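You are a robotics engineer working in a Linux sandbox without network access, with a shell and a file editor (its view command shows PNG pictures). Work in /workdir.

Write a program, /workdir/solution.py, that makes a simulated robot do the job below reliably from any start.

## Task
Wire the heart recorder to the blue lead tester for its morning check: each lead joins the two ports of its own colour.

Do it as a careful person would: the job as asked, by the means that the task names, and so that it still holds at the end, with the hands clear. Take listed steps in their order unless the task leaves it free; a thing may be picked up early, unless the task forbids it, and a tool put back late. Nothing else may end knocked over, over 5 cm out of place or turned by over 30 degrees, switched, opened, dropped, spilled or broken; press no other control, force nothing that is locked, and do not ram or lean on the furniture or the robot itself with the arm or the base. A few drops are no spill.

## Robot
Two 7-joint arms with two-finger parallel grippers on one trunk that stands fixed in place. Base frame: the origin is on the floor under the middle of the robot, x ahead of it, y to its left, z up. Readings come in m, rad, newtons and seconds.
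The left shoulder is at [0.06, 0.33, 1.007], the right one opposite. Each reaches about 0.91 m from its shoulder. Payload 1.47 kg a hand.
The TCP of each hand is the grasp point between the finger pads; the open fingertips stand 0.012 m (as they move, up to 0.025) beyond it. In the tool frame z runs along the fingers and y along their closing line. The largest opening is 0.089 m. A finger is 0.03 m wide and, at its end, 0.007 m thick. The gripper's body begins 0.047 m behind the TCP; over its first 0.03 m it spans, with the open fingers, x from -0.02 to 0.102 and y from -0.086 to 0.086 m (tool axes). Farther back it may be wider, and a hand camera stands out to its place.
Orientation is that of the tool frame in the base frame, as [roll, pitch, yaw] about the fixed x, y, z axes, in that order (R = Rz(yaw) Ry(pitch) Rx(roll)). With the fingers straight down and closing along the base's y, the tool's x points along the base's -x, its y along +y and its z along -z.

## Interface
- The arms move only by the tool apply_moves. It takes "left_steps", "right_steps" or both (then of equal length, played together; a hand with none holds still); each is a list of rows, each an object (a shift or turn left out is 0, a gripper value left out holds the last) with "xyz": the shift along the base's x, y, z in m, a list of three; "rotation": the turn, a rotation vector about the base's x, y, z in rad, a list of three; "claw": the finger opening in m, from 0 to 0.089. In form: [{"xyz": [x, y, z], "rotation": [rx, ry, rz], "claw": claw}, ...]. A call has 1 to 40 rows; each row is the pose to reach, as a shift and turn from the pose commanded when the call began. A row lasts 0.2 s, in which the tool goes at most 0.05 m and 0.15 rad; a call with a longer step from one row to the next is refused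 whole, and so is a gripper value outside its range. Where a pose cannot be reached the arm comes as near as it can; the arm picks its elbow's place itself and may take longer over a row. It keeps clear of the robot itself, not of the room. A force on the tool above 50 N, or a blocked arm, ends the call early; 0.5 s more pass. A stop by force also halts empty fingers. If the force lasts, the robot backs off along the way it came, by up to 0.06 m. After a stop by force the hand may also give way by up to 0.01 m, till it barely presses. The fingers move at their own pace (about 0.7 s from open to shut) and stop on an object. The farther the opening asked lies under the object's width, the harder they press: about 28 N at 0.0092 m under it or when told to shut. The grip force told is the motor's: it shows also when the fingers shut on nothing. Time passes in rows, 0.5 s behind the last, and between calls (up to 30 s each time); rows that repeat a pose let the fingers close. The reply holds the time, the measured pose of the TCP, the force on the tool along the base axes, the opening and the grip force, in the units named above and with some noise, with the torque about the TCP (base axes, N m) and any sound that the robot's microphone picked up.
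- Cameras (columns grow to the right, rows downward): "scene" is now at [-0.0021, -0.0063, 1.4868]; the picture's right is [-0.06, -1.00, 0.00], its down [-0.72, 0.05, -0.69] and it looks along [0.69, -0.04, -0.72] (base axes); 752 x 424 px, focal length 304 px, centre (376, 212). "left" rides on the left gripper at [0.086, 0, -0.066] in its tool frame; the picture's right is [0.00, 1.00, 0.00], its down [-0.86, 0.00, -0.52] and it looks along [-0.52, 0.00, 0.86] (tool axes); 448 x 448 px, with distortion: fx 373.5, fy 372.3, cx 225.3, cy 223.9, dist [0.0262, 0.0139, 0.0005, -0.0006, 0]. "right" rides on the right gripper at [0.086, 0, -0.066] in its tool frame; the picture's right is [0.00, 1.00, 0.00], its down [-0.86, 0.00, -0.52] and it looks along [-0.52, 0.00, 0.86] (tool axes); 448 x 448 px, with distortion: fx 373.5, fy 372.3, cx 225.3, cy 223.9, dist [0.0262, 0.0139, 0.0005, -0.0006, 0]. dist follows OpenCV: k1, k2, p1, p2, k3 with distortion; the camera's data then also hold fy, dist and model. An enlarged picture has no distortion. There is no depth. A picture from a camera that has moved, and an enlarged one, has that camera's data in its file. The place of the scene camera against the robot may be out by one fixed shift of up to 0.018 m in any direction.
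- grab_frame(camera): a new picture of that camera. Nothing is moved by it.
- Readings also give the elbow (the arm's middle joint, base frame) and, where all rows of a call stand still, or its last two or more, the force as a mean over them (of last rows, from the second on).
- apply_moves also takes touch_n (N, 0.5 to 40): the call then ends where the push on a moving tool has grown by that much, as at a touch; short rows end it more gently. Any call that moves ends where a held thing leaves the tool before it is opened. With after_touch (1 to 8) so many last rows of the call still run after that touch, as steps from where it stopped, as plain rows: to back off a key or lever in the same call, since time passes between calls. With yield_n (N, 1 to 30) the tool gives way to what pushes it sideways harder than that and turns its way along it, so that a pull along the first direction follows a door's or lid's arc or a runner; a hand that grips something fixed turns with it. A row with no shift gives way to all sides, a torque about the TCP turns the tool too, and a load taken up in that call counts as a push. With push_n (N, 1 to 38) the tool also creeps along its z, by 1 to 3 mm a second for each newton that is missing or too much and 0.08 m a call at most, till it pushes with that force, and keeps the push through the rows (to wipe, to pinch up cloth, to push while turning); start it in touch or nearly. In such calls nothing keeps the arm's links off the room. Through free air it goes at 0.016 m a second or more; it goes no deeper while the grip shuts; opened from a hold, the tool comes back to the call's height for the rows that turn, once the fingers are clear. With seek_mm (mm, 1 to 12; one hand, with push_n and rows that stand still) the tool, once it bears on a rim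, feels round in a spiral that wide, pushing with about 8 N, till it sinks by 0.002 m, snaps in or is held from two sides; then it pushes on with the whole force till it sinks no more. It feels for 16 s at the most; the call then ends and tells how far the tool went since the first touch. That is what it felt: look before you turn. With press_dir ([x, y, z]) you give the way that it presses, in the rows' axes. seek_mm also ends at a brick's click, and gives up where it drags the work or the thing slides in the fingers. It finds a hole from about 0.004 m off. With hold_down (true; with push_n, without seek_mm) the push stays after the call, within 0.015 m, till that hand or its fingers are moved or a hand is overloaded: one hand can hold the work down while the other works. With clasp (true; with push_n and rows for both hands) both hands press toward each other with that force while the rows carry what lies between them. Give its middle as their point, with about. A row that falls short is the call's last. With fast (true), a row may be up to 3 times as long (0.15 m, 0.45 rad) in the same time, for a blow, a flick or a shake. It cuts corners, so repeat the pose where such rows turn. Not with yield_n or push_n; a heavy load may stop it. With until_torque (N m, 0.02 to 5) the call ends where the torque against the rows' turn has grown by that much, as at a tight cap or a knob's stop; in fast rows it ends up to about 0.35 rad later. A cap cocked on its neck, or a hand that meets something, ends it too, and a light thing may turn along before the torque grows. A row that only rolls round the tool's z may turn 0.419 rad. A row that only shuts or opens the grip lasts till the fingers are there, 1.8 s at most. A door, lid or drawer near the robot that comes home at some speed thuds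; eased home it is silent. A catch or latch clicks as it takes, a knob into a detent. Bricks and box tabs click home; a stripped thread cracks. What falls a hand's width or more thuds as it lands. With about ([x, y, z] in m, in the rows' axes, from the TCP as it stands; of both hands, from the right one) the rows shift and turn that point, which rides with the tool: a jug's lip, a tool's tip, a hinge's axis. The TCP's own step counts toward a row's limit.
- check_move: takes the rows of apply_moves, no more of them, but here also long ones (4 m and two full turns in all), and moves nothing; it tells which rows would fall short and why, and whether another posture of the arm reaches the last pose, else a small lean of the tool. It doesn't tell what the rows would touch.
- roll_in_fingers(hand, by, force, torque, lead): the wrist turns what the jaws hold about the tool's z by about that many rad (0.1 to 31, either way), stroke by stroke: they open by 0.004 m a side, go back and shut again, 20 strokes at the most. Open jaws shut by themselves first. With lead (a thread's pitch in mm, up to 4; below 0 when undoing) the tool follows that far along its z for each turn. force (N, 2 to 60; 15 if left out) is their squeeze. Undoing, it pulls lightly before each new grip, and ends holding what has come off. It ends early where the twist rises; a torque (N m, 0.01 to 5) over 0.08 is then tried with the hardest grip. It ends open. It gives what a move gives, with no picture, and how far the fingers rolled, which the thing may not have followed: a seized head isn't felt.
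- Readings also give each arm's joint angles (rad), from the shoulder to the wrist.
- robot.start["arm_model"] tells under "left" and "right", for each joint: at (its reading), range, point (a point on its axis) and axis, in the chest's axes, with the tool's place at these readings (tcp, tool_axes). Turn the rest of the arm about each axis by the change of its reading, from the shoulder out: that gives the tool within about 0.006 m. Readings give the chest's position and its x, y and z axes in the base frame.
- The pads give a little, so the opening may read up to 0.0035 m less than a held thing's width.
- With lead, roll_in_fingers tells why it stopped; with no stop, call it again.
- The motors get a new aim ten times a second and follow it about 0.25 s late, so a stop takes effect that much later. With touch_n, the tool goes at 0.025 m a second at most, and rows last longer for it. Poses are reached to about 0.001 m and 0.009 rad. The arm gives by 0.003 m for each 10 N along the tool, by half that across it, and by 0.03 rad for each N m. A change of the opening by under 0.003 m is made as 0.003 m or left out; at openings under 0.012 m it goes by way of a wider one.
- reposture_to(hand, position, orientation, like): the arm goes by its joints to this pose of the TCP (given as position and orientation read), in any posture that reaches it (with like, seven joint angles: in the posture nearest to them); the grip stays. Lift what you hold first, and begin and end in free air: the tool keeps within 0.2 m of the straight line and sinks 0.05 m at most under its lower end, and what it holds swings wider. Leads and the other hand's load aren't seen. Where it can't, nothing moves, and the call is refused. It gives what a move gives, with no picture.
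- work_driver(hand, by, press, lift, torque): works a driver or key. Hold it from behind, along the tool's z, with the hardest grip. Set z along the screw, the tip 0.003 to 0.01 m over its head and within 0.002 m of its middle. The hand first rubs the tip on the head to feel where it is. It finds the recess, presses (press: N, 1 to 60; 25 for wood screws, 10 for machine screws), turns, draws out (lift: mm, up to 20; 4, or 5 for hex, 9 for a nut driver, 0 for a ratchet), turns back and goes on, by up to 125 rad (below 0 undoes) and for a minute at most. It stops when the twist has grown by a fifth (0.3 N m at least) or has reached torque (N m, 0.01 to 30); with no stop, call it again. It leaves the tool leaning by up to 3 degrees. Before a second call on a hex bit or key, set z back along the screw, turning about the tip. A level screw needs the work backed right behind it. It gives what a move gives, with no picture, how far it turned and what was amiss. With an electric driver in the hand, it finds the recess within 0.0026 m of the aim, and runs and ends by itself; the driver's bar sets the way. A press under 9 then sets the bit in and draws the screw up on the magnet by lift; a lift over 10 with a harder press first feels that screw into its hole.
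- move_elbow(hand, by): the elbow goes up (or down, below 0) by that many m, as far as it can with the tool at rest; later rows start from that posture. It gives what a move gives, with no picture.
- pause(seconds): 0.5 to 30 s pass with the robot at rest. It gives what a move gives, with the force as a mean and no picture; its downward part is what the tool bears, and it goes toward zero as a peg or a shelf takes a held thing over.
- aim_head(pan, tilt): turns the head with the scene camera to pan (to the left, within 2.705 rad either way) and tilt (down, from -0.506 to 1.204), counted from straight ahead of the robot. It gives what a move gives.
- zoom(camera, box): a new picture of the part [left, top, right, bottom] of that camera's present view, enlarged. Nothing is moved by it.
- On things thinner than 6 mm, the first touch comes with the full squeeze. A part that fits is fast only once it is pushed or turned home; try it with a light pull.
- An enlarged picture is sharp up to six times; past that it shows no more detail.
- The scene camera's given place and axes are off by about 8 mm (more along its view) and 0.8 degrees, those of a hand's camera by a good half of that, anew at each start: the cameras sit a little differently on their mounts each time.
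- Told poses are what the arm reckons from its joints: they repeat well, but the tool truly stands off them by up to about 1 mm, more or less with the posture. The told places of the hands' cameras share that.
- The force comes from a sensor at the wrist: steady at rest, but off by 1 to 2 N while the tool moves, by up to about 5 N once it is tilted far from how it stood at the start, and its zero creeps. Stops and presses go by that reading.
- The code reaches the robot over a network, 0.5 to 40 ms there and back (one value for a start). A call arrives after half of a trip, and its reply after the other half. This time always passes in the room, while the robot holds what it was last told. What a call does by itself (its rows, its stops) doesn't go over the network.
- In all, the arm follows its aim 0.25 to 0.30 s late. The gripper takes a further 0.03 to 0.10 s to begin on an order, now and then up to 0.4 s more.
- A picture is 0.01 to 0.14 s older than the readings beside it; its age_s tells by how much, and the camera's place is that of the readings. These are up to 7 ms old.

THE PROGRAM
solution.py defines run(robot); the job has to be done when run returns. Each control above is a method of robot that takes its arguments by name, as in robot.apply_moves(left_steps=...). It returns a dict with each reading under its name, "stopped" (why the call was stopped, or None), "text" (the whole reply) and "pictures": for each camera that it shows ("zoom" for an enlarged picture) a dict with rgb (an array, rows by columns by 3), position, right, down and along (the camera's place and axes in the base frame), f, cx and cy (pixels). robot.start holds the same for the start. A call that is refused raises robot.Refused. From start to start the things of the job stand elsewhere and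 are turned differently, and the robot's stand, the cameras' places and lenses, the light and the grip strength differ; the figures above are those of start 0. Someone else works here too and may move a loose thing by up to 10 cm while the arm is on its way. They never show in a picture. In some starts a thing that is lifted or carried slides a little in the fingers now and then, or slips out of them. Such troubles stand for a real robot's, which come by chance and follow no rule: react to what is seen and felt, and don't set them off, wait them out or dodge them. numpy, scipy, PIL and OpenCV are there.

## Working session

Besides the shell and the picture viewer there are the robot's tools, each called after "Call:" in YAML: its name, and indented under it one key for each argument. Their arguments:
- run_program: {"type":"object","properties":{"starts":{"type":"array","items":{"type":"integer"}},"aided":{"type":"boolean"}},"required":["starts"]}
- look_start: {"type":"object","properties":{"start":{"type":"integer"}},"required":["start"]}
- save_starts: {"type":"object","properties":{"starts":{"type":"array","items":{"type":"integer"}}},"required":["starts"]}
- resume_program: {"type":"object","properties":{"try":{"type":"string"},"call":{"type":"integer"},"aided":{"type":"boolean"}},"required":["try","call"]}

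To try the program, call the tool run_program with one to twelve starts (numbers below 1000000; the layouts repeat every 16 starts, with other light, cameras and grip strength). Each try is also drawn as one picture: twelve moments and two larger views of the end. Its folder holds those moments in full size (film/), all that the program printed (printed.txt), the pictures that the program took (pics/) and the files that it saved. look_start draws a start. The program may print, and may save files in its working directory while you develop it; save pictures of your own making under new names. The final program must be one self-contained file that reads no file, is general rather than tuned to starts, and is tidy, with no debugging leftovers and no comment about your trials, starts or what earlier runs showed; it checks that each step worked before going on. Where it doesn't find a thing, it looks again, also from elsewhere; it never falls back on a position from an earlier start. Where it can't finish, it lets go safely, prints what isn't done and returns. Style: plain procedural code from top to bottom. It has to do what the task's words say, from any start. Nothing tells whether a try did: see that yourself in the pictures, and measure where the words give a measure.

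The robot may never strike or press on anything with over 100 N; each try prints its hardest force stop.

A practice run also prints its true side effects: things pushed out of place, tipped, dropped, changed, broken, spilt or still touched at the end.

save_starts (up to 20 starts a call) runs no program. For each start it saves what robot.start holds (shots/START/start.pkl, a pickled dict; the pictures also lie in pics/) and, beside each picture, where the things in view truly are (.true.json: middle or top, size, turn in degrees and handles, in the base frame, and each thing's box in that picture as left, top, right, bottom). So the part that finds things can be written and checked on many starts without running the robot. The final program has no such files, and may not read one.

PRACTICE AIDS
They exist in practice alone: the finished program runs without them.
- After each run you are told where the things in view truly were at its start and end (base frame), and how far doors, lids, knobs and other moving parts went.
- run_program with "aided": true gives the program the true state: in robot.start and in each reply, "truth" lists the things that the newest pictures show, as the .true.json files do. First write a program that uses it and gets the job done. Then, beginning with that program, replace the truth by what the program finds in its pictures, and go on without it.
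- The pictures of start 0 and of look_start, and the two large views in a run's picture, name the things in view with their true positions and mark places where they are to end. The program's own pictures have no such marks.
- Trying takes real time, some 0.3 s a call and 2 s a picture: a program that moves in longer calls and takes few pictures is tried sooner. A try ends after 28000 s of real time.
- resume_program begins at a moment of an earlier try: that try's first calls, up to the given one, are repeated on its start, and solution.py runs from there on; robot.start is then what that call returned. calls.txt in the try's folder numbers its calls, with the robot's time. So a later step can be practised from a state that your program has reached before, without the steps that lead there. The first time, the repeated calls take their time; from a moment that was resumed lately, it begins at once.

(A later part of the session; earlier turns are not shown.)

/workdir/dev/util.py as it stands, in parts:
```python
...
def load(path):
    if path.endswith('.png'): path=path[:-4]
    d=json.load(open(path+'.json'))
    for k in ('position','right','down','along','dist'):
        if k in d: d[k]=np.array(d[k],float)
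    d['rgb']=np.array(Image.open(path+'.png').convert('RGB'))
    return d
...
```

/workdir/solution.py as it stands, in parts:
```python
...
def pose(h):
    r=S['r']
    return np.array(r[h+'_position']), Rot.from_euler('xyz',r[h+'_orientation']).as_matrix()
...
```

View /workdir/dev/a.png

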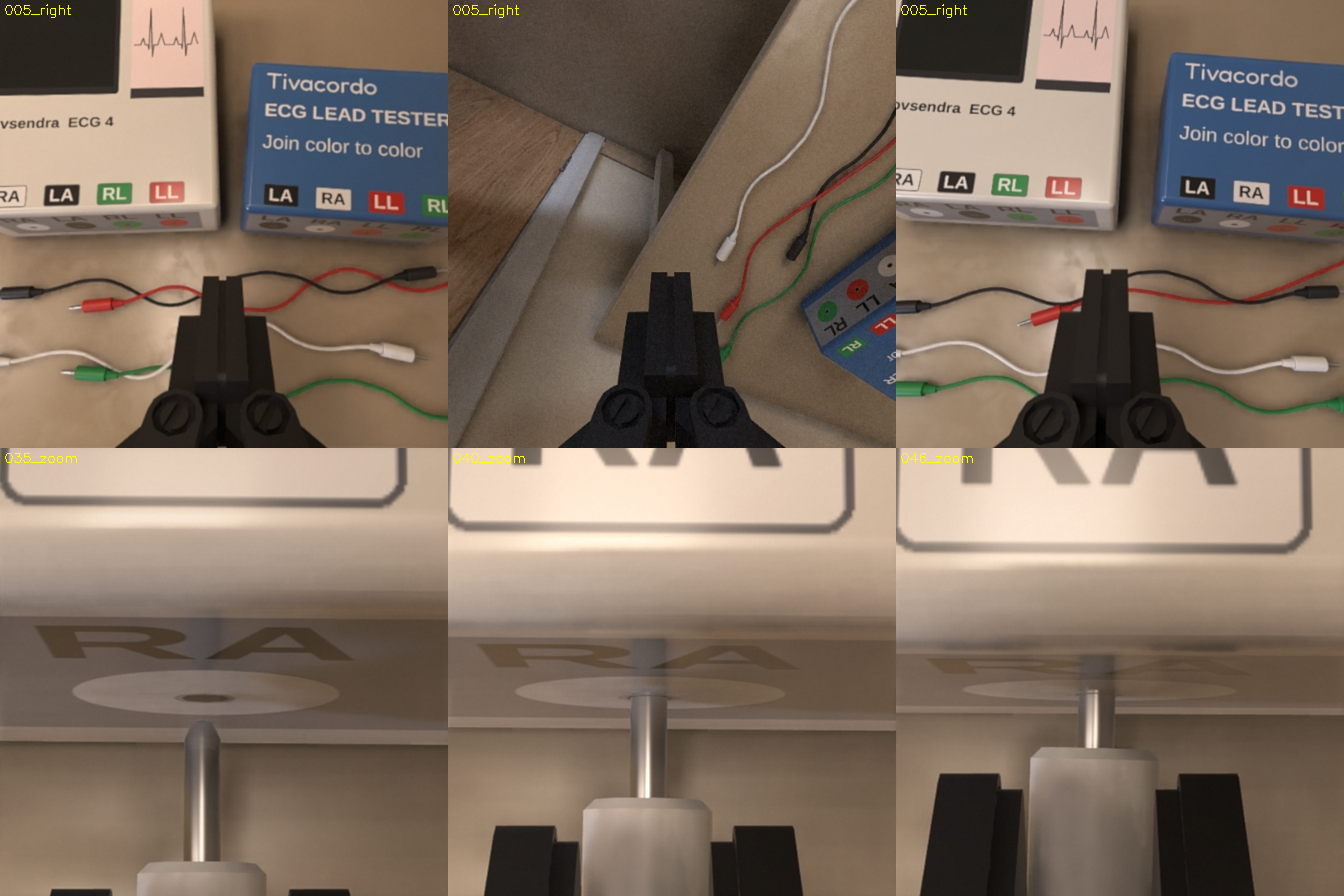

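```bash
cd /workdir; for r in 004 005 006 007; do echo == $r; grep -v "stops so far" runs/${r}_start0/printed.txt | sed -e 's/ o \[[^]]*\]//' -e 's/ T \[[^]]*\]//' -e 's/right //' | cut -c1-210 | head -64; done
```

```text
== 004
move [0.576  0.1224 0.776 ] t 13.4 p [0.5768, 0.1223, 0.7758] F [-0.1, 0.2, -0.2] [0.0, 0.11, -0.08] gap 0.0304 0.0 el [0.345, -0.334, 1.094] q [-0.166, 1.168, 0.962, 1.642, -0.51, 0.379, -0.852] stop None
     ["joints allow a turn about the tool's z of: [4.887, -2.443]"]
rel [ 0.     0.    -0.015] t 15.2 p [0.5773, 0.1224, 0.7687] F [0.2, 0.1, 0.4] None gap 0.0304 0.2 el [0.346, -0.3331, 1.0901] q [-0.159, 1.18, 0.953, 1.635, -0.511, 0.372, -0.857] stop stopped in row 6 (right 
     ["joints allow a turn about the tool's z of: [4.887, -2.443]", "stopped in row 6 (right hand): the force on the tool changed by as much as was asked; the commanded pose now lies on the row's line, as far a
rel [0.    0.    0.001] t 16.3 p [0.5761, 0.1224, 0.7699] F [0.2, 0.3, -0.2] [0.13, 0.21, -0.2] gap 0.0304 0.0 el [0.3449, -0.3332, 1.091] q [-0.161, 1.176, 0.953, 1.641, -0.511, 0.37, -0.855] stop None
     ["joints allow a turn about the tool's z of: [4.887, -2.443]"]
rel [0. 0. 0.] t 18.1 p [0.5762, 0.1224, 0.7699] F [0.0, 0.4, 0.0] [0.11, 0.25, -0.22] gap 0.0125 28.2 el [0.3449, -0.3332, 1.091] q [-0.161, 1.176, 0.953, 1.641, -0.511, 0.37, -0.855] stop None
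     ["joints allow a turn about the tool's z of: [4.887, -2.443]"]
[{'name': 'white plug', 'centre': [0.577, 0.14, 0.746], 'size': [0.012, 0.012, 0.052], 'yaw': -1.0, 'tilt': 90, 'foot_top_z': [0.74, 0.753]}, {'name': 'white plug', 'centre': [0.581, -0.242, 0.746], 'size': [0.
rel [0.   0.   0.05] t 19.2 p [0.5768, 0.122, 0.8197] F [0.1, 0.1, -0.5] None gap 0.0125 27.6 el [0.336, -0.3399, 1.118] q [-0.199, 1.091, 1.012, 1.663, -0.476, 0.436, -0.831] stop None
     ["joints allow a turn about the tool's z of: [4.712, -2.618]"]
[{'name': 'white plug', 'centre': [0.577, 0.14, 0.796], 'size': [0.012, 0.012, 0.052], 'yaw': -1.0, 'tilt': 90, 'foot_top_z': [0.789, 0.803]}, {'name': 'white plug', 'centre': [0.58, -0.241, 0.746], 'size': [0.
tip [ 0.01794912 -0.00040208  0.04636731]
move [0.6295 0.0869 0.806 ] t 22.4 p [0.6296, 0.0876, 0.806] F [0.1, 0.3, -0.4] [0.39, -0.05, -0.43] gap 0.0125 28.1 el [0.1578, -0.0871, 1.148] q [1.325, 0.942, -0.744, 1.695, 0.187, 0.197, 0.763] stop None
     ["joints allow a turn about the tool's z of: [1.047, -4.712]"]
move [0.6455 0.0874 0.806 ] t 23.6 p [0.6451, 0.087, 0.8062] F [0.1, 0.2, -0.4] [0.33, 0.18, -0.34] gap 0.0125 27.7 el [0.17, -0.0891, 1.1431] q [1.272, 0.96, -0.719, 1.646, 0.185, 0.194, 0.742] stop None
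     ["joints allow a turn about the tool's z of: [1.396, -4.712]"]
[{'name': 'white plug', 'centre': [0.663, 0.088, 0.783], 'size': [0.012, 0.012, 0.052], 'yaw': -86.0, 'tilt': 90, 'foot_top_z': [0.776, 0.789]}, {'name': 'white plug', 'centre': [0.58, -0.242, 0.746], 'size': [
rel [0.022  0.0008 0.    ] t 25.8 p [0.6496, 0.087, 0.8055] F [-0.8, 0.5, 0.0] None gap 0.0125 28.4 el [0.1739, -0.09, 1.1411] q [1.258, 0.967, -0.712, 1.628, 0.185, 0.199, 0.738] stop stopped in row 8 (right h
     ["joints allow a turn about the tool's z of: [1.396, -4.538]", "stopped in row 8 (right hand): the force on the tool changed by as much as was asked; the commanded pose now lies on the row's line, as far a
[{'name': 'white plug', 'centre': [0.667, 0.088, 0.782], 'size': [0.012, 0.012, 0.052], 'yaw': -84.0, 'tilt': 90, 'foot_top_z': [0.775, 0.788]}] [{'name': 'heart recorder', 'centre': [0.815, 0.031, 0.783], 'siz
== 005
rel [-0.003  -0.0001 -0.    ] t 26.7 p [0.6467, 0.0868, 0.8065] F [0.2, 0.3, -0.5] None gap 0.0125 27.6 stop None
rel [0.     0.0025 0.    ] t 27.9 p [0.6468, 0.0893, 0.8062] F [0.6, 0.2, -0.4] [0.28, 0.15, -0.41] gap 0.0125 27.5 stop None
rel [0.002  0.0001 0.    ] t 29.1 p [0.6487, 0.0892, 0.8062] F [0.1, 0.2, -0.3] [0.05, 0.36, -0.3] gap 0.0125 28.0 stop None
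rel [0.002  0.0001 0.    ] t 30.2 p [0.6508, 0.0899, 0.8062] F [-0.3, 0.0, -0.8] [-0.17, 0.13, -0.48] gap 0.0125 28.2 stop None
rel [0.002  0.0001 0.    ] t 31.4 p [0.6523, 0.0897, 0.806] F [-1.5, -0.5, -0.5] [-1.49, -0.5, -0.4] gap 0.0125 28.0 stop None
rel [0.002  0.0001 0.    ] t 32.6 p [0.653, 0.0897, 0.8058] F [-3.4, -0.8, 0.1] [-3.42, -0.71, 0.22] gap 0.0125 28.1 stop None
[('white plug', [0.671, 0.09, 0.782], -93.0, 90), ('white plug', [0.579, -0.241, 0.746], 170.0, 90), ('heart recorder', [0.815, 0.031, 0.783], -88.0, 0)]
rel [0.002  0.0001 0.    ] t 33.7 p [0.654, 0.0901, 0.806] F [-5.9, -1.9, 1.3] [-5.9, -2.12, 1.1] gap 0.0125 28.1 stop None
rel [0.002  0.0001 0.    ] t 34.9 p [0.6569, 0.0901, 0.8061] F [-4.8, -2.3, 0.6] [-4.66, -2.15, 0.53] gap 0.0125 28.1 stop None
rel [0.002  0.0001 0.    ] t 36.1 p [0.6576, 0.0902, 0.8059] F [-7.9, -3.5, 1.5] [-7.83, -3.52, 1.45] gap 0.0125 28.0 stop None
rel [0.002  0.0001 0.    ] t 37.2 p [0.6581, 0.0906, 0.8049] F [-9.8, -3.8, 1.4] [-9.78, -3.84, 1.48] gap 0.0125 27.9 stop None
[('white plug', [0.675, 0.091, 0.781], -72.0, 91), ('white plug', [0.579, -0.241, 0.746], 171.0, 90), ('heart recorder', [0.815, 0.031, 0.783], -88.0, 0)]
rel [0.002  0.0001 0.    ] t 38.4 p [0.6583, 0.0906, 0.8048] F [-12.3, -4.1, 1.7] [-12.23, -3.89, 1.92] gap 0.0125 27.8 stop None
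rel [0.002  0.0001 0.    ] t 39.6 p [0.6586, 0.0909, 0.8045] F [-17.0, -5.8, 3.4] [-17.04, -5.96, 3.43] gap 0.0125 27.9 stop None
rel [0.002  0.0001 0.    ] t 40.7 p [0.6593, 0.0911, 0.8043] F [-20.4, -6.6, 3.3] [-20.38, -6.58, 3.23] gap 0.0125 28.0 stop None
rel [0.002  0.0001 0.    ] t 41.9 p [0.661, 0.091, 0.8037] F [-20.9, -7.0, 3.3] [-20.76, -6.81, 3.15] gap 0.0125 27.3 stop None
[('white plug', [0.676, 0.091, 0.781], -61.0, 93), ('white plug', [0.579, -0.241, 0.746], 171.0, 90), ('heart recorder', [0.815, 0.031, 0.783], -88.0, 0)]
== 006
rel [0.002  0.0001 0.    ] t 28.9 p [0.6488, 0.0893, 0.8061] F [-0.1, 0.5, -0.4] None gap 0.0125 27.6 stop None
rel [0. 0. 0.] t 33.1 p [0.6775, 0.0946, 0.8062] F [-0.3, 0.3, -0.6] [-11.28, -1.06, 0.64] gap 0.0122 28.1 stop stopped in row 5 (right hand): the force on the tool passed its limit at 50 N (the readings are fr
time_s: 33.1
left_position: [0.4311, 0.1679, 0.9284]
left_orientation: [3.14, 0.445, 2.833]
left_force: [0.2, 0.0, -0.1]
left_mean force: [0.11, -0.21, 0.0]
left_ft_torque: [0.0, 0.03, 0.0]
left_finger_gap: 0.089
left_gripper_force: 0.1
left_joint angles: [0.812, -0.454, -0.429, 2.723, -0.531, 0.438, -2.632]
left_elbow: [0.0169, 0.4069, 1.291]
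right_position: [0.6775, 0.0946, 0.8062]
right_orientation: [3.112, -0.55, 0.029]
right_force: [-0.3, 0.3, -0.6]
right_mean force: [-11.28, -1.06, 0.64]
right_ft_torque: [-0.04, 0.02, -0.04]
right_finger_gap: 0.0122
right_gripper_force: 28.1
right_joint angles: [1.08, 1.018, -0.6, 1.33, 0.195, 0.503, 0.66]
right_elbow: [0.2141, -0.104, 1.1241]
joints allow a turn about the tool's z of: [2.793, -4.363]
the tool went since the first touch: [0.0231, 0.0049, 0.0002]
chest position: [-0.0, -0.0, 1.0071]
chest axes: [[1.0, 0.0, 0.0], [0.0, 1.0, 0.0], [0.0, 0.0, 1.0]]
head pan, tilt: [-0.063, 0.806]
stopped in row 5 (hand): the force on the tool passed its limit at 50 N (the readings are from after the stop); the commanded pose is now the measured one
   TRUTH [('white plug', [0.687, 0.094, 0.782], -90.0, 90), ('heart recorder', [0.823, 0.031, 0.783], -90.0, 0)]
rel [0. 0. 0.] t 34.2 p [0.6775, 0.0946, 0.8061] F [-0.2, 0.3, -0.5] [-0.46, 0.42, -0.48] gap 0.0122 27.5 stop None
rel [0. 0. 0.] t 35.6 p [0.6774, 0.0947, 0.8062] F [-0.4, 0.7, -0.4] [-0.45, 0.58, -0.29] gap 0.0253 0.1 stop None
   TRUTH [('white plug', [0.687, 0.094, 0.782], -89.0, 90), ('heart recorder', [0.823, 0.031, 0.783], -90.0, 0)]
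rel [-0.03  0.    0.04] t 36.8 p [0.6478, 0.0942, 0.8457] F [0.0, 0.4, 0.1] None gap 0.0253 0.1 stop None
   TRUTH [('white plug', [0.687, 0.094, 0.782], -89.0, 90), ('heart recorder', [0.823, 0.031, 0.783], -90.0, 0)]
== 007
rel [-0.0015 -0.0001 -0.    ] t 43.0 p [0.6609, 0.0906, 0.8038] F [-19.0, -5.6, 2.8] [-18.94, -5.63, 2.64] gap 0.0125 27.8 stop None
rel [-0.0015 -0.0001 -0.    ] t 44.2 p [0.6609, 0.0904, 0.8038] F [-14.3, -3.7, 0.3] [-13.97, -3.75, 0.13] gap 0.0125 28.1 stop None
rel [-0.0015 -0.0001 -0.    ] t 45.4 p [0.6609, 0.0904, 0.8037] F [-12.3, -3.3, 0.5] [-12.31, -3.36, 0.54] gap 0.0125 28.0 stop None
rel [-0.0015 -0.0001 -0.    ] t 46.5 p [0.6608, 0.0904, 0.8037] F [-7.7, -1.7, -0.6] [-7.8, -1.8, -0.58] gap 0.0125 28.3 stop None
rel [-0.0015 -0.0001 -0.    ] t 47.7 p [0.6608, 0.0904, 0.8038] F [-5.3, -0.8, -1.2] [-5.39, -0.94, -1.28] gap 0.0125 27.7 stop None
rel [-0.0015 -0.0001 -0.    ] t 48.9 p [0.6609, 0.0899, 0.8047] F [-2.3, -0.2, -2.8] [-2.17, -0.23, -2.76] gap 0.0125 28.1 stop None
rel [-0.0015 -0.0001 -0.    ] t 50.0 p [0.6608, 0.0898, 0.805] F [-0.8, -0.1, -2.8] [-0.77, -0.08, -2.85] gap 0.0125 28.5 stop None
   TRUTH [('white plug', [0.676, 0.09, 0.782], -85.0, 90), ('heart recorder', [0.815, 0.031, 0.783], -88.0, 0)]
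rel [-0.0015 -0.0001 -0.    ] t 51.2 p [0.6605, 0.0897, 0.8062] F [3.3, 0.8, -3.1] [3.48, 0.64, -3.11] gap 0.0122 27.3 stop None
rel [-0.0015 -0.0001 -0.    ] t 52.4 p [0.6604, 0.0896, 0.8063] F [5.8, 1.5, -3.8] [5.83, 1.53, -3.78] gap 0.0122 28.0 stop None
rel [-0.0015 -0.0001 -0.    ] t 53.5 p [0.6602, 0.0894, 0.8065] F [9.9, 3.3, -4.8] [10.09, 3.13, -4.99] gap 0.0122 28.0 stop None
rel [-0.0015 -0.0001 -0.    ] t 54.7 p [0.6595, 0.0889, 0.8066] F [11.1, 3.5, -5.1] [10.97, 3.48, -4.99] gap 0.0125 28.0 stop None
rel [-0.0015 -0.0001 -0.    ] t 55.8 p [0.6585, 0.0885, 0.8071] F [11.6, 3.6, -4.2] [11.47, 3.54, -4.37] gap 0.0125 27.8 stop None
rel [-0.0015 -0.0001 -0.    ] t 57.0 p [0.6585, 0.0885, 0.8071] F [13.0, 3.5, -5.2] [13.25, 3.57, -5.18] gap 0.0125 28.2 stop None
rel [-0.0015 -0.0001 -0.    ] t 58.2 p [0.6491, 0.0891, 0.8063] F [0.1, 0.4, -0.3] [0.17, 0.17, -0.25] gap 0.0125 28.2 stop None
   TRUTH [('white plug', [0.665, 0.09, 0.782], -125.0, 85), ('heart recorder', [0.815, 0.031, 0.783], -88.0, 0)]
rel [-0.0015 -0.0001 -0.    ] t 59.3 p [0.6483, 0.0893, 0.8062] F [0.4, 0.3, -0.4] [0.29, 0.38, -0.27] gap 0.0125 27.7 stop None
rel [-0.0015 -0.0001 -0.    ] t 60.5 p [0.6469, 0.0895, 0.806] F [0.4, 0.2, -0.4] [0.36, 0.35, -0.25] gap 0.0125 27.9 stop None
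rel [-0.0015 -0.0001 -0.    ] t 61.7 p [0.645, 0.0894, 0.806] F [0.3, 0.4, -0.3] [0.45, 0.4, -0.25] gap 0.0125 27.7 stop None
rel [-0.0015 -0.0001 -0.    ] t 62.8 p [0.644, 0.0893, 0.8059] F [0.1, 0.6, -0.3] [0.29, 0.51, -0.22] gap 0.0125 27.6 stop None
rel [-0.0015 -0.0001 -0.    ] t 64.0 p [0.6419, 0.0886, 0.8059] F [0.3, 0.7, -0.2] [0.19, 0.53, -0.09] gap 0.0125 28.4 stop None
rel [-0.0015 -0.0001 -0.    ] t 65.2 p [0.641, 0.0888, 0.806] F [0.1, 0.3, -0.2] [0.34, 0.3, -0.17] gap 0.0125 27.7 stop None
rel [-0.0015 -0.0001 -0.    ] t 66.3 p [0.6389, 0.0889, 0.8061] F [0.4, 0.6, -0.3] [0.28, 0.45, -0.26] gap 0.0125 28.3 stop None
   TRUTH [('white plug', [0.655, 0.09, 0.782], -125.0, 85), ('heart recorder', [0.815, 0.031, 0.783], -88.0, 0)]
rel [-0.0015 -0.0001 -0.    ] t 67.5 p [0.6379, 0.0888, 0.8058] F [0.3, 0.6, -0.2] [0.28, 0.45, -0.17] gap 0.0125 28.1 stop None
```

```bash
mkdir -p /workdir/src; cd /workdir; cat > src/10_head.py <<'EOF'
"""Wire the heart recorder to the lead tester: each lead joins the two ports of its own colour.

The right hand does the work. It leans back so that its camera looks straight down on the plug
that it holds. Lengths are in m, forces in N and angles in rad; `job` is a dict with the robot,
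its last reply and what has been found so far.
"""
import itertools

import cv2
import numpy as np
from scipy.optimize import least_squares
from scipy.spatial.transform import Rotation

UP = np.array([0.0, 0.0, 1.0])
COLOURS = ("red", "green", "black", "white")
LEAN = np.radians(30)
SURVEY_LEAN = np.radians(50)
WRIST_LENGTH = 0.247

EOF
cat > src/20_motion.py <<'EOF'

# ---------------------------------------------------------------- moving the arm

def level_axes(heading):
    """Columns: ahead along the heading, to its left, up."""
    return Rotation.from_euler("z", heading).as_matrix()


def leaning(heading, lean=LEAN):
    """Tool axes with the fingers pointing down and ahead, and the camera above their tips."""
    sin, cos = np.sin(lean), np.cos(lean)
    return level_axes(heading) @ np.array([[cos, 0, sin], [0, -1, 0], [sin, 0, -cos]])


def tool_pose(job):
    reply = job["reply"]
    return np.array(reply["right_position"]), Rotation.from_euler("xyz", reply["right_orientation"]).as_matrix()


def arm_places(job, joints):
    """TCP, tool axes, elbow and the tip of the elbow's housing at these joint angles."""
    model = job["robot"].start["arm_model"]["right"]
    turns = Rotation.from_rotvec(np.array(model["axis"]) * (joints - model["at"])[:, None]).as_matrix()
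    axes, origin = np.array(job["reply"]["chest axes"]).T, np.array(job["reply"]["chest position"])
    for number, (point, turn) in enumerate(zip(np.array(model["point"]), turns)):
        if number == 3:
            elbow = origin + axes @ point
            housing = elbow - 0.125 * axes @ model["axis"][3]
        origin = origin + axes @ (point - turn @ point)
        axes = axes @ turn
    return origin + axes @ model["tcp"], axes @ np.array(model["tool_axes"]).T, elbow, housing


def best_posture(job, position, axes):
    """Joint angles for a pose, with the elbow tucked in and the wrist bent; None if out of reach."""
    def misfit(joints):
        tcp, tool, elbow, housing = arm_places(job, joints)
        return np.r_[1000 * (tcp - position), 300 * Rotation.from_matrix(tool @ axes.T).as_rotvec(),
                     60 * max(0, -0.40 - housing[1]), 60 * max(0, -0.34 - elbow[1]), 60 * max(0, elbow[1] + 0.10),
                     6 * max(0, 0.5 - joints[5]), 0.6 * joints[2], 0.6 * joints[4],
                     4 * max(0, abs(joints[4]) - 1.4), 10 * max(0, abs(joints[6]) - 2.75)]

    low, high = np.array(job["robot"].start["arm_model"]["right"]["range"]).T
    bearing = np.arctan2(position[1] + 0.33, position[0] - 0.06)
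    twist = (bearing - np.arctan2(axes[1, 0], axes[0, 0]) + np.pi) % (2 * np.pi) - np.pi
    seeds = ([bearing, 0.5, 0, 1.8, 0, 0.8, twist], [bearing + 0.6, 0.6, -0.6, 1.8, 0.7, 0.6, twist - 0.4])
    fits = [least_squares(misfit, np.clip(seed, low + 0.05, high - 0.05), bounds=(low + 0.02, high - 0.02),
                          xtol=1e-4, ftol=1e-4, max_nfev=60) for seed in seeds]
    fit = min(fits, key=lambda fit: fit.cost)
    return fit.x if np.linalg.norm(fit.fun[:6]) < 1 and fit.cost < 8 else None


def swing(job, position, axes):
    """Go to a pose in free air by the joints, so that the elbow stays tucked in. Tells if it went."""
    joints = best_posture(job, position, axes)
    if joints is None:
        return False
    try:
        job["reply"] = job["robot"].reposture_to(
            hand="right", position=position.tolist(), like=joints.tolist(),
            orientation=Rotation.from_matrix(axes).as_euler("xyz").tolist())
    except job["robot"].Refused:
        return False
    return not job["reply"]["stopped"]


def nudge(job, shift, turn=(0, 0, 0), step=0.03, rest=0, claw=None, **options):
    """Shift and turn the tool along a straight line, in rows no longer than `step`."""
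    count = int(np.clip(np.ceil(max(np.linalg.norm(shift) / step, np.linalg.norm(turn) / 0.12)), 1, 40 - rest))
    rows = []
    for part in np.minimum(np.arange(1, count + rest + 1) / count, 1):
        rows.append({"xyz": (part * np.array(shift)).tolist(), "rotation": (part * np.array(turn)).tolist()})
        if claw is not None:
            rows[-1]["claw"] = float(claw)
    job["reply"] = job["robot"].apply_moves(right_steps=rows, **options)
    return not job["reply"]["stopped"]


def glide(job, position, axes, **options):
    """Go straight to a nearby pose. Tells if nothing stopped the hand."""
    here, tool = tool_pose(job)
    return nudge(job, position - here, Rotation.from_matrix(axes @ tool.T).as_rotvec(), **options)


def set_claw(job, opening):
    nudge(job, (0, 0, 0), claw=opening)


def park_left_arm(job):
    shift = np.array([0.33, 0.38, 1.12]) - job["reply"]["left_position"]
    count = int(np.linalg.norm(shift) / 0.04) + 1
    job["reply"] = job["robot"].apply_moves(
        left_steps=[{"xyz": (shift * row / count).tolist()} for row in range(1, count + 1)])

EOF
cat > dev/c1.py <<'EOF'

import pickle
def rep(job,tag):
    r=job['reply']
    print(tag,'t',r['time_s'],'p',r['right_position'],'q',np.round(r['right_joint angles'],2).tolist(),'el',np.round(r['right_elbow'],2).tolist(),r['stopped'],[l for l in r['text'].split('\n') if 'leant' in l or 'reach' in l])
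LOG=[]
def snap(job,tag,box=None):
    rb=job['robot']
    r=rb.grab_frame(camera='right') if box is None else rb.zoom(camera='right',box=box)
    p=list(r['pictures'].values())[0]
    LOG.append(dict(tag=tag,pic=p,reply={k:v for k,v in job['reply'].items() if k not in('pictures','truth')},truth=r.get('truth')))
    return r
def run(robot):
    job={'robot':robot,'reply':robot.start}
    park_left_arm(job)
    T={}
    def keep(r):
        for t in r['truth']:
            if t['name'] in('heart recorder',) or 'tester' in t['name']: T[t['name']]=t
    for k,y in enumerate((-0.25,-0.12,0.02)):
        ok=swing(job,np.array([0.46,y,0.99]),leaning(0,SURVEY_LEAN)); rep(job,'survey %s'%ok)
        if k==1: set_claw(job,0.0)
        keep(snap(job,'survey'))
        if k==1: set_claw(job,0.089)
    set_claw(job,0.012)
    for name,t in sorted(T.items()):
        yaw=np.radians((t['yaw']+45)%90-45); A=level_axes(yaw)
        depth=0.24 if 'recorder' in name else 0.14
        face=np.array(t['centre'])-A[:,0]*depth/2; face[2]=0.782
        ok=swing(job,face+A@[-0.17,0,0.09],leaning(yaw,SURVEY_LEAN)); rep(job,'panel %s'%ok)
        snap(job,'panel '+name)
        for side,off in ((0.063,0.06),(-0.021,0.04),(-0.063,0.05)):
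            ok=swing(job,face+A@[-0.038-off,side,0.024],leaning(yaw)); rep(job,'port %s'%ok)
            snap(job,'port %s %.3f %.3f'%(name,side,off),box=[124,10,324,210])
        for i in range(3):
            nudge(job,A@[0.02,0,0],step=0.005); nudge(job,A@[-0.02,0,0],step=0.005)
        rep(job,'jog')
        swing(job,face+A@[-0.17,0,0.12],leaning(yaw))
    pickle.dump(LOG,open('log.pkl','wb'))
EOF
cat src/10_head.py src/20_motion.py dev/c1.py > solution.py; cat > dev/t1.py <<'EOF'
import sys,pickle,time,types,numpy as np
sys.path.insert(0,'/workdir')
from solution import *
st=pickle.load(open('/workdir/shots/0/start.pkl','rb'))
job={'robot':types.SimpleNamespace(start=st),'reply':st}
np.set_printoptions(precision=2,suppress=True,linewidth=200)
L=[((0.46,y,0.99),0,50) for y in (-0.25,-0.12,0.02)]+[((0.53,y,0.872),0,50) for y in (-0.4,-0.3,-0.2,-0.1,0.03)]
L+=[(p,h,30) for p,h in [((0.576,0.12,0.77),90),((0.66,0.11,0.77),90),((0.53,0.18,0.77),90),((0.56,-0.02,0.77),90),((0.53,-0.33,0.77),-90),((0.7,-0.56,0.77),-90),((0.6,-0.55,0.77),-90),((0.56,-0.15,0.77),-90),((0.56,-0.15,0.77),90),((0.56,-0.4,0.77),90),((0.56,0.0,0.77),-90),((0.58,-0.15,0.77),170),((0.58,-0.15,0.77),-140),((0.56,-0.15,0.77),30),((0.56,-0.25,0.77),-30),((0.56,-0.25,0.77),30)]]
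L+=[((x,y,0.806),0,30) for x in (0.56,0.6,0.66) for y in (0.11,0.0,-0.1,-0.17,-0.25,-0.33,-0.4,-0.5)]
for p,h,th in L:
    t=time.time(); q=best_posture(job,np.array(p),leaning(np.radians(h),np.radians(th))); t=time.time()-t
    if q is None: print(p,h,th,None); continue
    _,_,el,ho=arm_places(job,q); print(p,h,th,q,el,ho[1].round(2),'%.2f'%t)
EOF
python3 dev/t1.py
```

```text
(0.46, -0.25, 0.99) 0 50 [-0.65 -1.05  1.07  2.8   1.52  0.47 -0.75] [-0.11 -0.15  1.17] -0.23 0.13
(0.46, -0.12, 0.99) 0 50 [-0.04 -0.49  0.54  2.67 -0.93  0.21  1.4 ] [-0.04 -0.3   1.29] -0.41 0.06
(0.46, 0.02, 0.99) 0 50 [ 0.82 -0.07  0.07  2.28 -1.2   0.69  1.78] [ 0.08 -0.3   1.3 ] -0.38 0.09
(0.53, -0.4, 0.872) 0 50 [-1.61 -0.84  1.52  2.62  2.25  0.77 -1.75] [ 0.12 -0.12  1.2 ] -0.2 0.08
(0.53, -0.3, 0.872) 0 50 None
(0.53, -0.2, 0.872) 0 50 None
(0.53, -0.1, 0.872) 0 50 [ 0.35  0.12  0.16  2.37 -1.92  0.42  2.28] [ 0.14 -0.29  1.29] -0.4 0.05
(0.53, 0.03, 0.872) 0 50 [ 1.08  0.34 -0.34  2.11 -1.49  0.47  2.11] [ 0.14 -0.21  1.27] -0.3 0.08
(0.576, 0.12, 0.77) 90 30 [ 0.35  0.85  0.36  1.57  0.36  0.49 -1.32] [ 0.29 -0.23  1.16] -0.33 0.07
(0.66, 0.11, 0.77) 90 30 [ 0.34  1.08  0.33  1.13  0.26  0.73 -1.29] [ 0.32 -0.22  1.1 ] -0.33 0.08
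(0.53, 0.18, 0.77) 90 30 [ 0.64  0.83  0.15  1.55  0.61  0.48 -1.35] [ 0.26 -0.17  1.17] -0.26 0.08
(0.56, -0.02, 0.77) 90 30 [ 0.14  0.61  0.34  1.93  0.64  0.49 -1.72] [ 0.26 -0.28  1.22] -0.39 0.07
(0.53, -0.33, 0.77) -90 30 [ 0.5   0.44 -0.33  2.15 -0.56  0.76  2.21] [ 0.22 -0.26  1.25] -0.38 0.08
(0.7, -0.56, 0.77) -90 30 [ 0.24  1.03 -0.67  1.37  0.06  0.78  1.41] [ 0.33 -0.3   1.12] -0.4 0.03
(0.6, -0.55, 0.77) -90 30 [ 0.33  0.72 -0.64  1.91 -0.21  0.54  1.58] [ 0.28 -0.29  1.2 ] -0.4 0.05
(0.56, -0.15, 0.77) -90 30 [ 0.72  0.68 -0.24  1.72 -0.35  1.05  2.3 ] [ 0.24 -0.19  1.2 ] -0.3 0.06
(0.56, -0.15, 0.77) 90 30 [ 0.32  0.5  -0.13  2.04  0.94  0.73 -2.12] [ 0.24 -0.28  1.24] -0.4 0.05
(0.56, -0.4, 0.77) 90 30 [ 0.33  0.71 -0.76  1.89  1.04  1.23 -2.57] [ 0.28 -0.29  1.2 ] -0.4 0.04
(0.56, 0.0, 0.77) -90 30 [ 0.84  0.99 -0.19  1.15 -0.23  1.37  2.37] [ 0.25 -0.13  1.13] -0.22 0.07
(0.58, -0.15, 0.77) 170 30 [ 0.18  0.92  0.11  1.23  0.13  1.47 -2.75] [ 0.32 -0.28  1.14] -0.4 0.03
(0.58, -0.15, 0.77) -140 30 [ 0.6   0.98 -0.33  1.18  0.1   1.52  2.75] [ 0.29 -0.19  1.13] -0.3 0.05
(0.56, -0.15, 0.77) 30 30 [ 1.28  0.64 -0.88  2.22  1.79  0.43 -1.57] [ 0.16 -0.15  1.22] -0.24 0.05
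(0.56, -0.25, 0.77) -30 30 [ 0.37  0.37 -0.2   2.29 -1.26  0.28  1.92] [ 0.21 -0.28  1.26] -0.41 0.04
(0.56, -0.25, 0.77) 30 30 [ 0.95  0.49 -0.76  2.29  1.74  0.43 -1.82] [ 0.19 -0.21  1.25] -0.33 0.07
(0.56, 0.11, 0.806) 0 30 [ 0.88  0.67 -0.12  1.71 -0.68  0.48  1.36] [ 0.21 -0.16  1.2 ] -0.25 0.04
(0.56, 0.0, 0.806) 0 30 [ 0.29  0.51  0.35  1.99 -1.18  0.47  1.59] [ 0.23 -0.26  1.24] -0.36 0.07
(0.56, -0.1, 0.806) 0 30 [ 1.65  0.84 -1.1   2.19  1.34  0.34 -0.39] [ 0.09 -0.09  1.18] -0.16 0.07
(0.56, -0.17, 0.806) 0 30 [ 1.62  0.83 -1.17  2.27  1.56  0.39 -0.69] [ 0.1  -0.1   1.19] -0.17 0.06
(0.56, -0.25, 0.806) 0 30 [ 1.51  0.78 -1.21  2.34  1.69  0.44 -0.99] [ 0.12 -0.11  1.2 ] -0.2 0.07
(0.56, -0.33, 0.806) 0 30 [ 1.3   0.67 -1.19  2.36  1.73  0.44 -1.26] [ 0.16 -0.15  1.22] -0.25 0.10
(0.56, -0.4, 0.806) 0 30 [ 1.04  0.57 -1.11  2.34  1.7   0.43 -1.45] [ 0.19 -0.2   1.24] -0.31 0.09
(0.56, -0.5, 0.806) 0 30 [ 0.56  0.47 -0.87  2.26  1.56  0.43 -1.6 ] [ 0.22 -0.28  1.25] -0.39 0.05
(0.6, 0.11, 0.806) 0 30 [ 0.88  0.76 -0.18  1.58 -0.53  0.48  1.21] [ 0.22 -0.15  1.18] -0.24 0.08
(0.6, 0.0, 0.806) 0 30 [ 0.29  0.59  0.32  1.87 -1.11  0.47  1.48] [ 0.25 -0.26  1.22] -0.36 0.09
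(0.6, -0.1, 0.806) 0 30 [ 1.5   0.87 -1.03  2.06  1.27  0.35 -0.36] [ 0.12 -0.09  1.18] -0.17 0.09
(0.6, -0.17, 0.806) 0 30 [ 1.47  0.86 -1.11  2.14  1.49  0.41 -0.66] [ 0.13 -0.1   1.18] -0.18 0.06
(0.6, -0.25, 0.806) 0 30 [ 1.35  0.8  -1.12  2.21  1.61  0.43 -0.94] [ 0.16 -0.12  1.2 ] -0.21 0.07
(0.6, -0.33, 0.806) 0 30 [ 1.14  0.69 -1.07  2.23  1.65  0.43 -1.19] [ 0.19 -0.16  1.22] -0.26 0.10
(0.6, -0.4, 0.806) 0 30 [ 0.89  0.61 -0.99  2.21  1.62  0.43 -1.35] [ 0.21 -0.21  1.23] -0.32 0.09
(0.6, -0.5, 0.806) 0 30 [ 0.47  0.55 -0.79  2.13  1.5   0.44 -1.49] [ 0.24 -0.28  1.24] -0.39 0.06
(0.66, 0.11, 0.806) 0 30 [ 0.91  0.92 -0.31  1.34 -0.22  0.52  0.94] [ 0.23 -0.13  1.14] -0.22 0.08
(0.66, 0.0, 0.806) 0 30 [ 0.34  0.71  0.23  1.66 -0.95  0.47  1.27] [ 0.27 -0.24  1.2 ] -0.35 0.07
(0.66, -0.1, 0.806) 0 30 [ 1.3   0.94 -0.97  1.86  1.18  0.41 -0.3 ] [ 0.17 -0.1   1.16] -0.17 0.07
(0.66, -0.17, 0.806) 0 30 [ 1.29  0.95 -1.05  1.94  1.4   0.47 -0.58] [ 0.17 -0.1   1.16] -0.18 0.07
(0.66, -0.25, 0.806) 0 30 [ 1.14  0.85 -1.01  2.    1.48  0.45 -0.83] [ 0.2  -0.13  1.18] -0.22 0.11
(0.66, -0.33, 0.806) 0 30 [ 0.94  0.77 -0.95  2.02  1.5   0.44 -1.05] [ 0.23 -0.17  1.2 ] -0.27 0.09
(0.66, -0.4, 0.806) 0 30 [ 0.73  0.71 -0.86  2.    1.48  0.44 -1.19] [ 0.25 -0.22  1.21] -0.32 0.07
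(0.66, -0.5, 0.806) 0 30 [ 0.38  0.67 -0.71  1.93  1.39  0.47 -1.32] [ 0.27 -0.28  1.21] -0.39 0.05
```

```bash
cd /workdir; python3 - <<'EOF'
s=open('src/20_motion.py').read()
s=s.replace('''60 * max(0, elbow[1] + 0.10),
                     6 * max(0, 0.5 - joints[5]), 0.6 * joints[2], 0.6 * joints[4],
                     4 * max(0, abs(joints[4]) - 1.4), 10 * max(0, abs(joints[6]) - 2.75)]''','''60 * max(0, elbow[1] + 0.14),
                     max(0, 0.4 - joints[5]), 0.6 * joints[2], joints[4], 10 * max(0, abs(joints[6]) - 2.75)]''')
s=s.replace('''    seeds = ([bearing, 0.5, 0, 1.8, 0, 0.8, twist], [bearing + 0.6, 0.6, -0.6, 1.8, 0.7, 0.6, twist - 0.4])
    fits = [least_squares(misfit, np.clip(seed, low + 0.05, high - 0.05), bounds=(low + 0.02, high - 0.02),
                          xtol=1e-4, ftol=1e-4, max_nfev=60) for seed in seeds]
    fit = min(fits, key=lambda fit: fit.cost)
''','''    seeds = ([bearing, 0.5, 0, 1.8, 0, bend, twist] for bend in (0.8, -0.4))
    fits = [least_squares(misfit, np.clip(seed, low + 0.05, high - 0.05), bounds=(low + 0.02, high - 0.02),
                          xtol=1e-4, ftol=1e-4, max_nfev=60) for seed in seeds]
    fit = min(fits, key=lambda fit: fit.cost)
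''')
open('src/20_motion.py','w').write(s)
EOF
cat src/10_head.py src/20_motion.py dev/c1.py > solution.py; python3 dev/t1.py
```

```text
(0.46, -0.25, 0.99) 0 50 [-0.13 -0.67  0.49  2.95  0.29 -0.03  0.11] [-0.08 -0.29  1.27] -0.4 0.06
(0.46, -0.12, 0.99) 0 50 [-0.31 -0.65  0.91  2.75 -0.12  0.09  0.8 ] [-0.07 -0.25  1.26] -0.34 0.09
(0.46, 0.02, 0.99) 0 50 [ 2.5   0.72 -1.71  2.38  0.08  0.28  0.9 ] [-0.06 -0.18  1.23] -0.25 0.04
(0.53, -0.4, 0.872) 0 50 [ 0.69  0.33 -1.11  2.72 -0.71 -0.8   0.53] [ 0.18 -0.29  1.28] -0.4 0.05
(0.53, -0.3, 0.872) 0 50 [ 1.01  0.2  -0.95  2.81 -0.07 -0.66  0.23] [ 0.14 -0.28  1.29] -0.4 0.05
(0.53, -0.2, 0.872) 0 50 [ 1.37  0.28 -0.89  2.72  0.44 -0.56  0.12] [ 0.12 -0.23  1.28] -0.33 0.09
(0.53, -0.1, 0.872) 0 50 [ 1.85  0.62 -1.23  2.58  0.18 -0.31  0.69] [ 0.06 -0.14  1.24] -0.22 0.08
(0.53, 0.03, 0.872) 0 50 [ 1.75  0.61 -1.12  2.16 -1.01  0.11  1.87] [ 0.07 -0.14  1.23] -0.22 0.09
(0.576, 0.12, 0.77) 90 30 [ 0.21  0.9   0.53  1.58  0.11  0.47 -1.16] [ 0.31 -0.25  1.15] -0.35 0.06
(0.66, 0.11, 0.77) 90 30 [ 0.27  1.1   0.44  1.13  0.12  0.72 -1.22] [ 0.33 -0.23  1.1 ] -0.33 0.05
(0.53, 0.18, 0.77) 90 30 [ 0.36  0.89  0.5   1.59  0.1   0.4  -1.03] [ 0.29 -0.22  1.15] -0.31 0.06
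(0.56, -0.02, 0.77) 90 30 [ 0.1   0.62  0.39  1.94  0.59  0.48 -1.68] [ 0.27 -0.29  1.22] -0.4 0.03
(0.53, -0.33, 0.77) -90 30 [ 0.9   0.55 -0.74  2.17 -0.24  0.68  1.99] [ 0.2  -0.21  1.24] -0.32 0.06
(0.7, -0.56, 0.77) -90 30 [ 0.24  1.03 -0.66  1.37  0.06  0.78  1.41] [ 0.33 -0.3   1.12] -0.4 0.03
(0.6, -0.55, 0.77) -90 30 [ 0.36  0.74 -0.68  1.91 -0.15  0.53  1.54] [ 0.28 -0.28  1.2 ] -0.39 0.04
(0.56, -0.15, 0.77) -90 30 [ 0.89  0.72 -0.44  1.73 -0.2   1.02  2.2 ] [ 0.22 -0.17  1.2 ] -0.27 0.07
(0.56, -0.15, 0.77) 90 30 [ 0.31  0.5  -0.12  2.04  0.94  0.73 -2.12] [ 0.24 -0.28  1.24] -0.4 0.05
(0.56, -0.4, 0.77) 90 30 [ 0.32  0.71 -0.76  1.89  1.04  1.23 -2.57] [ 0.28 -0.29  1.21] -0.4 0.06
(0.56, 0.0, 0.77) -90 30 [ 0.8   0.98 -0.11  1.15 -0.3   1.38  2.4 ] [ 0.25 -0.14  1.13] -0.23 0.04
(0.58, -0.15, 0.77) 170 30 [ 0.17  0.92  0.12  1.23  0.12  1.47 -2.75] [ 0.32 -0.28  1.14] -0.4 0.03
(0.58, -0.15, 0.77) -140 30 [ 0.6   0.98 -0.33  1.18  0.09  1.52  2.75] [ 0.29 -0.19  1.13] -0.3 0.04
(0.56, -0.15, 0.77) 30 30 [ 0.35  0.51 -0.26  2.2  -1.41 -0.31  1.11] [ 0.24 -0.28  1.24] -0.4 0.04
(0.56, -0.25, 0.77) -30 30 [ 1.15  0.57 -0.86  2.42  0.    0.01  0.96] [ 0.17 -0.18  1.23] -0.28 0.08
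(0.56, -0.25, 0.77) 30 30 [ 0.38  0.38 -0.15  2.28  1.67  0.19 -1.89] [ 0.21 -0.28  1.26] -0.4 0.07
(0.56, 0.11, 0.806) 0 30 [ 1.09  0.7  -0.36  1.73 -0.41  0.42  1.2 ] [ 0.18 -0.14  1.2 ] -0.22 0.03
(0.56, 0.0, 0.806) 0 30 [ 1.26  0.58 -0.65  2.1  -0.08  0.17  0.84] [ 0.15 -0.15  1.23] -0.24 0.08
(0.56, -0.1, 0.806) 0 30 [ 1.17  0.46 -0.69  2.33 -0.03  0.01  0.63] [ 0.16 -0.19  1.25] -0.29 0.07
(0.56, -0.17, 0.806) 0 30 [ 1.    0.37 -0.64  2.44  0.01 -0.08  0.44] [ 0.17 -0.22  1.26] -0.34 0.09
(0.56, -0.25, 0.806) 0 30 [ 0.62  0.29 -0.42  2.52  0.04 -0.15  0.2 ] [ 0.18 -0.27  1.27] -0.39 0.08
(0.56, -0.33, 0.806) 0 30 [ 0.49  0.31 -0.31  2.34  1.58 -0.02 -1.36] [ 0.19 -0.28  1.27] -0.4 0.10
(0.56, -0.4, 0.806) 0 30 [ 0.59  0.34 -0.6   2.33  1.59  0.16 -1.49] [ 0.19 -0.28  1.27] -0.4 0.09
(0.56, -0.5, 0.806) 0 30 [ 0.51  0.44 -0.81  2.26  1.54  0.4  -1.6 ] [ 0.22 -0.29  1.26] -0.4 0.07
(0.6, 0.11, 0.806) 0 30 [ 0.98  0.77 -0.3   1.59 -0.38  0.45  1.12] [ 0.21 -0.14  1.18] -0.23 0.03
(0.6, 0.0, 0.806) 0 30 [ 1.11  0.64 -0.55  1.96 -0.08  0.21  0.79] [ 0.18 -0.15  1.22] -0.25 0.06
(0.6, -0.1, 0.806) 0 30 [ 0.99  0.51 -0.56  2.19 -0.04  0.05  0.59] [ 0.18 -0.19  1.24] -0.3 0.06
(0.6, -0.17, 0.806) 0 30 [ 0.81  0.43 -0.49  2.3  -0.01 -0.03  0.42] [ 0.19 -0.23  1.25] -0.34 0.07
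(0.6, -0.25, 0.806) 0 30 [ 0.47  0.36 -0.3   2.38  0.01 -0.1   0.21] [ 0.2  -0.28  1.26] -0.4 0.07
(0.6, -0.33, 0.806) 0 30 [ 0.41  0.38 -0.26  2.26  1.26 -0.   -1.06] [ 0.21 -0.28  1.26] -0.4 0.07
(0.6, -0.4, 0.806) 0 30 [ 0.48  0.42 -0.51  2.22  1.44  0.17 -1.33] [ 0.21 -0.28  1.26] -0.4 0.07
(0.6, -0.5, 0.806) 0 30 [ 0.43  0.52 -0.73  2.13  1.47  0.41 -1.49] [ 0.24 -0.29  1.24] -0.4 0.06
(0.66, 0.11, 0.806) 0 30 [ 0.86  0.91 -0.24  1.34 -0.31  0.54  0.99] [ 0.24 -0.14  1.15] -0.23 0.03
(0.66, 0.0, 0.806) 0 30 [ 0.91  0.74 -0.43  1.73 -0.08  0.29  0.72] [ 0.22 -0.16  1.19] -0.26 0.06
(0.66, -0.1, 0.806) 0 30 [ 0.78  0.61 -0.41  1.96 -0.05  0.13  0.54] [ 0.22 -0.2   1.22] -0.31 0.04
(0.66, -0.17, 0.806) 0 30 [ 0.61  0.54 -0.34  2.07 -0.03  0.06  0.39] [ 0.23 -0.23  1.23] -0.35 0.04
(0.66, -0.25, 0.806) 0 30 [ 0.35  0.49 -0.21  2.15  0.02 -0.    0.17] [ 0.24 -0.28  1.24] -0.4 0.03
(0.66, -0.33, 0.806) 0 30 [ 0.35  0.5  -0.26  2.1   0.89  0.06 -0.73] [ 0.24 -0.28  1.24] -0.4 0.04
(0.66, -0.4, 0.806) 0 30 [ 0.38  0.54 -0.44  2.03  1.21  0.21 -1.09] [ 0.25 -0.28  1.23] -0.4 0.05
(0.66, -0.5, 0.806) 0 30 [ 0.35  0.66 -0.67  1.93  1.36  0.45 -1.31] [ 0.27 -0.29  1.21] -0.4 0.05
```

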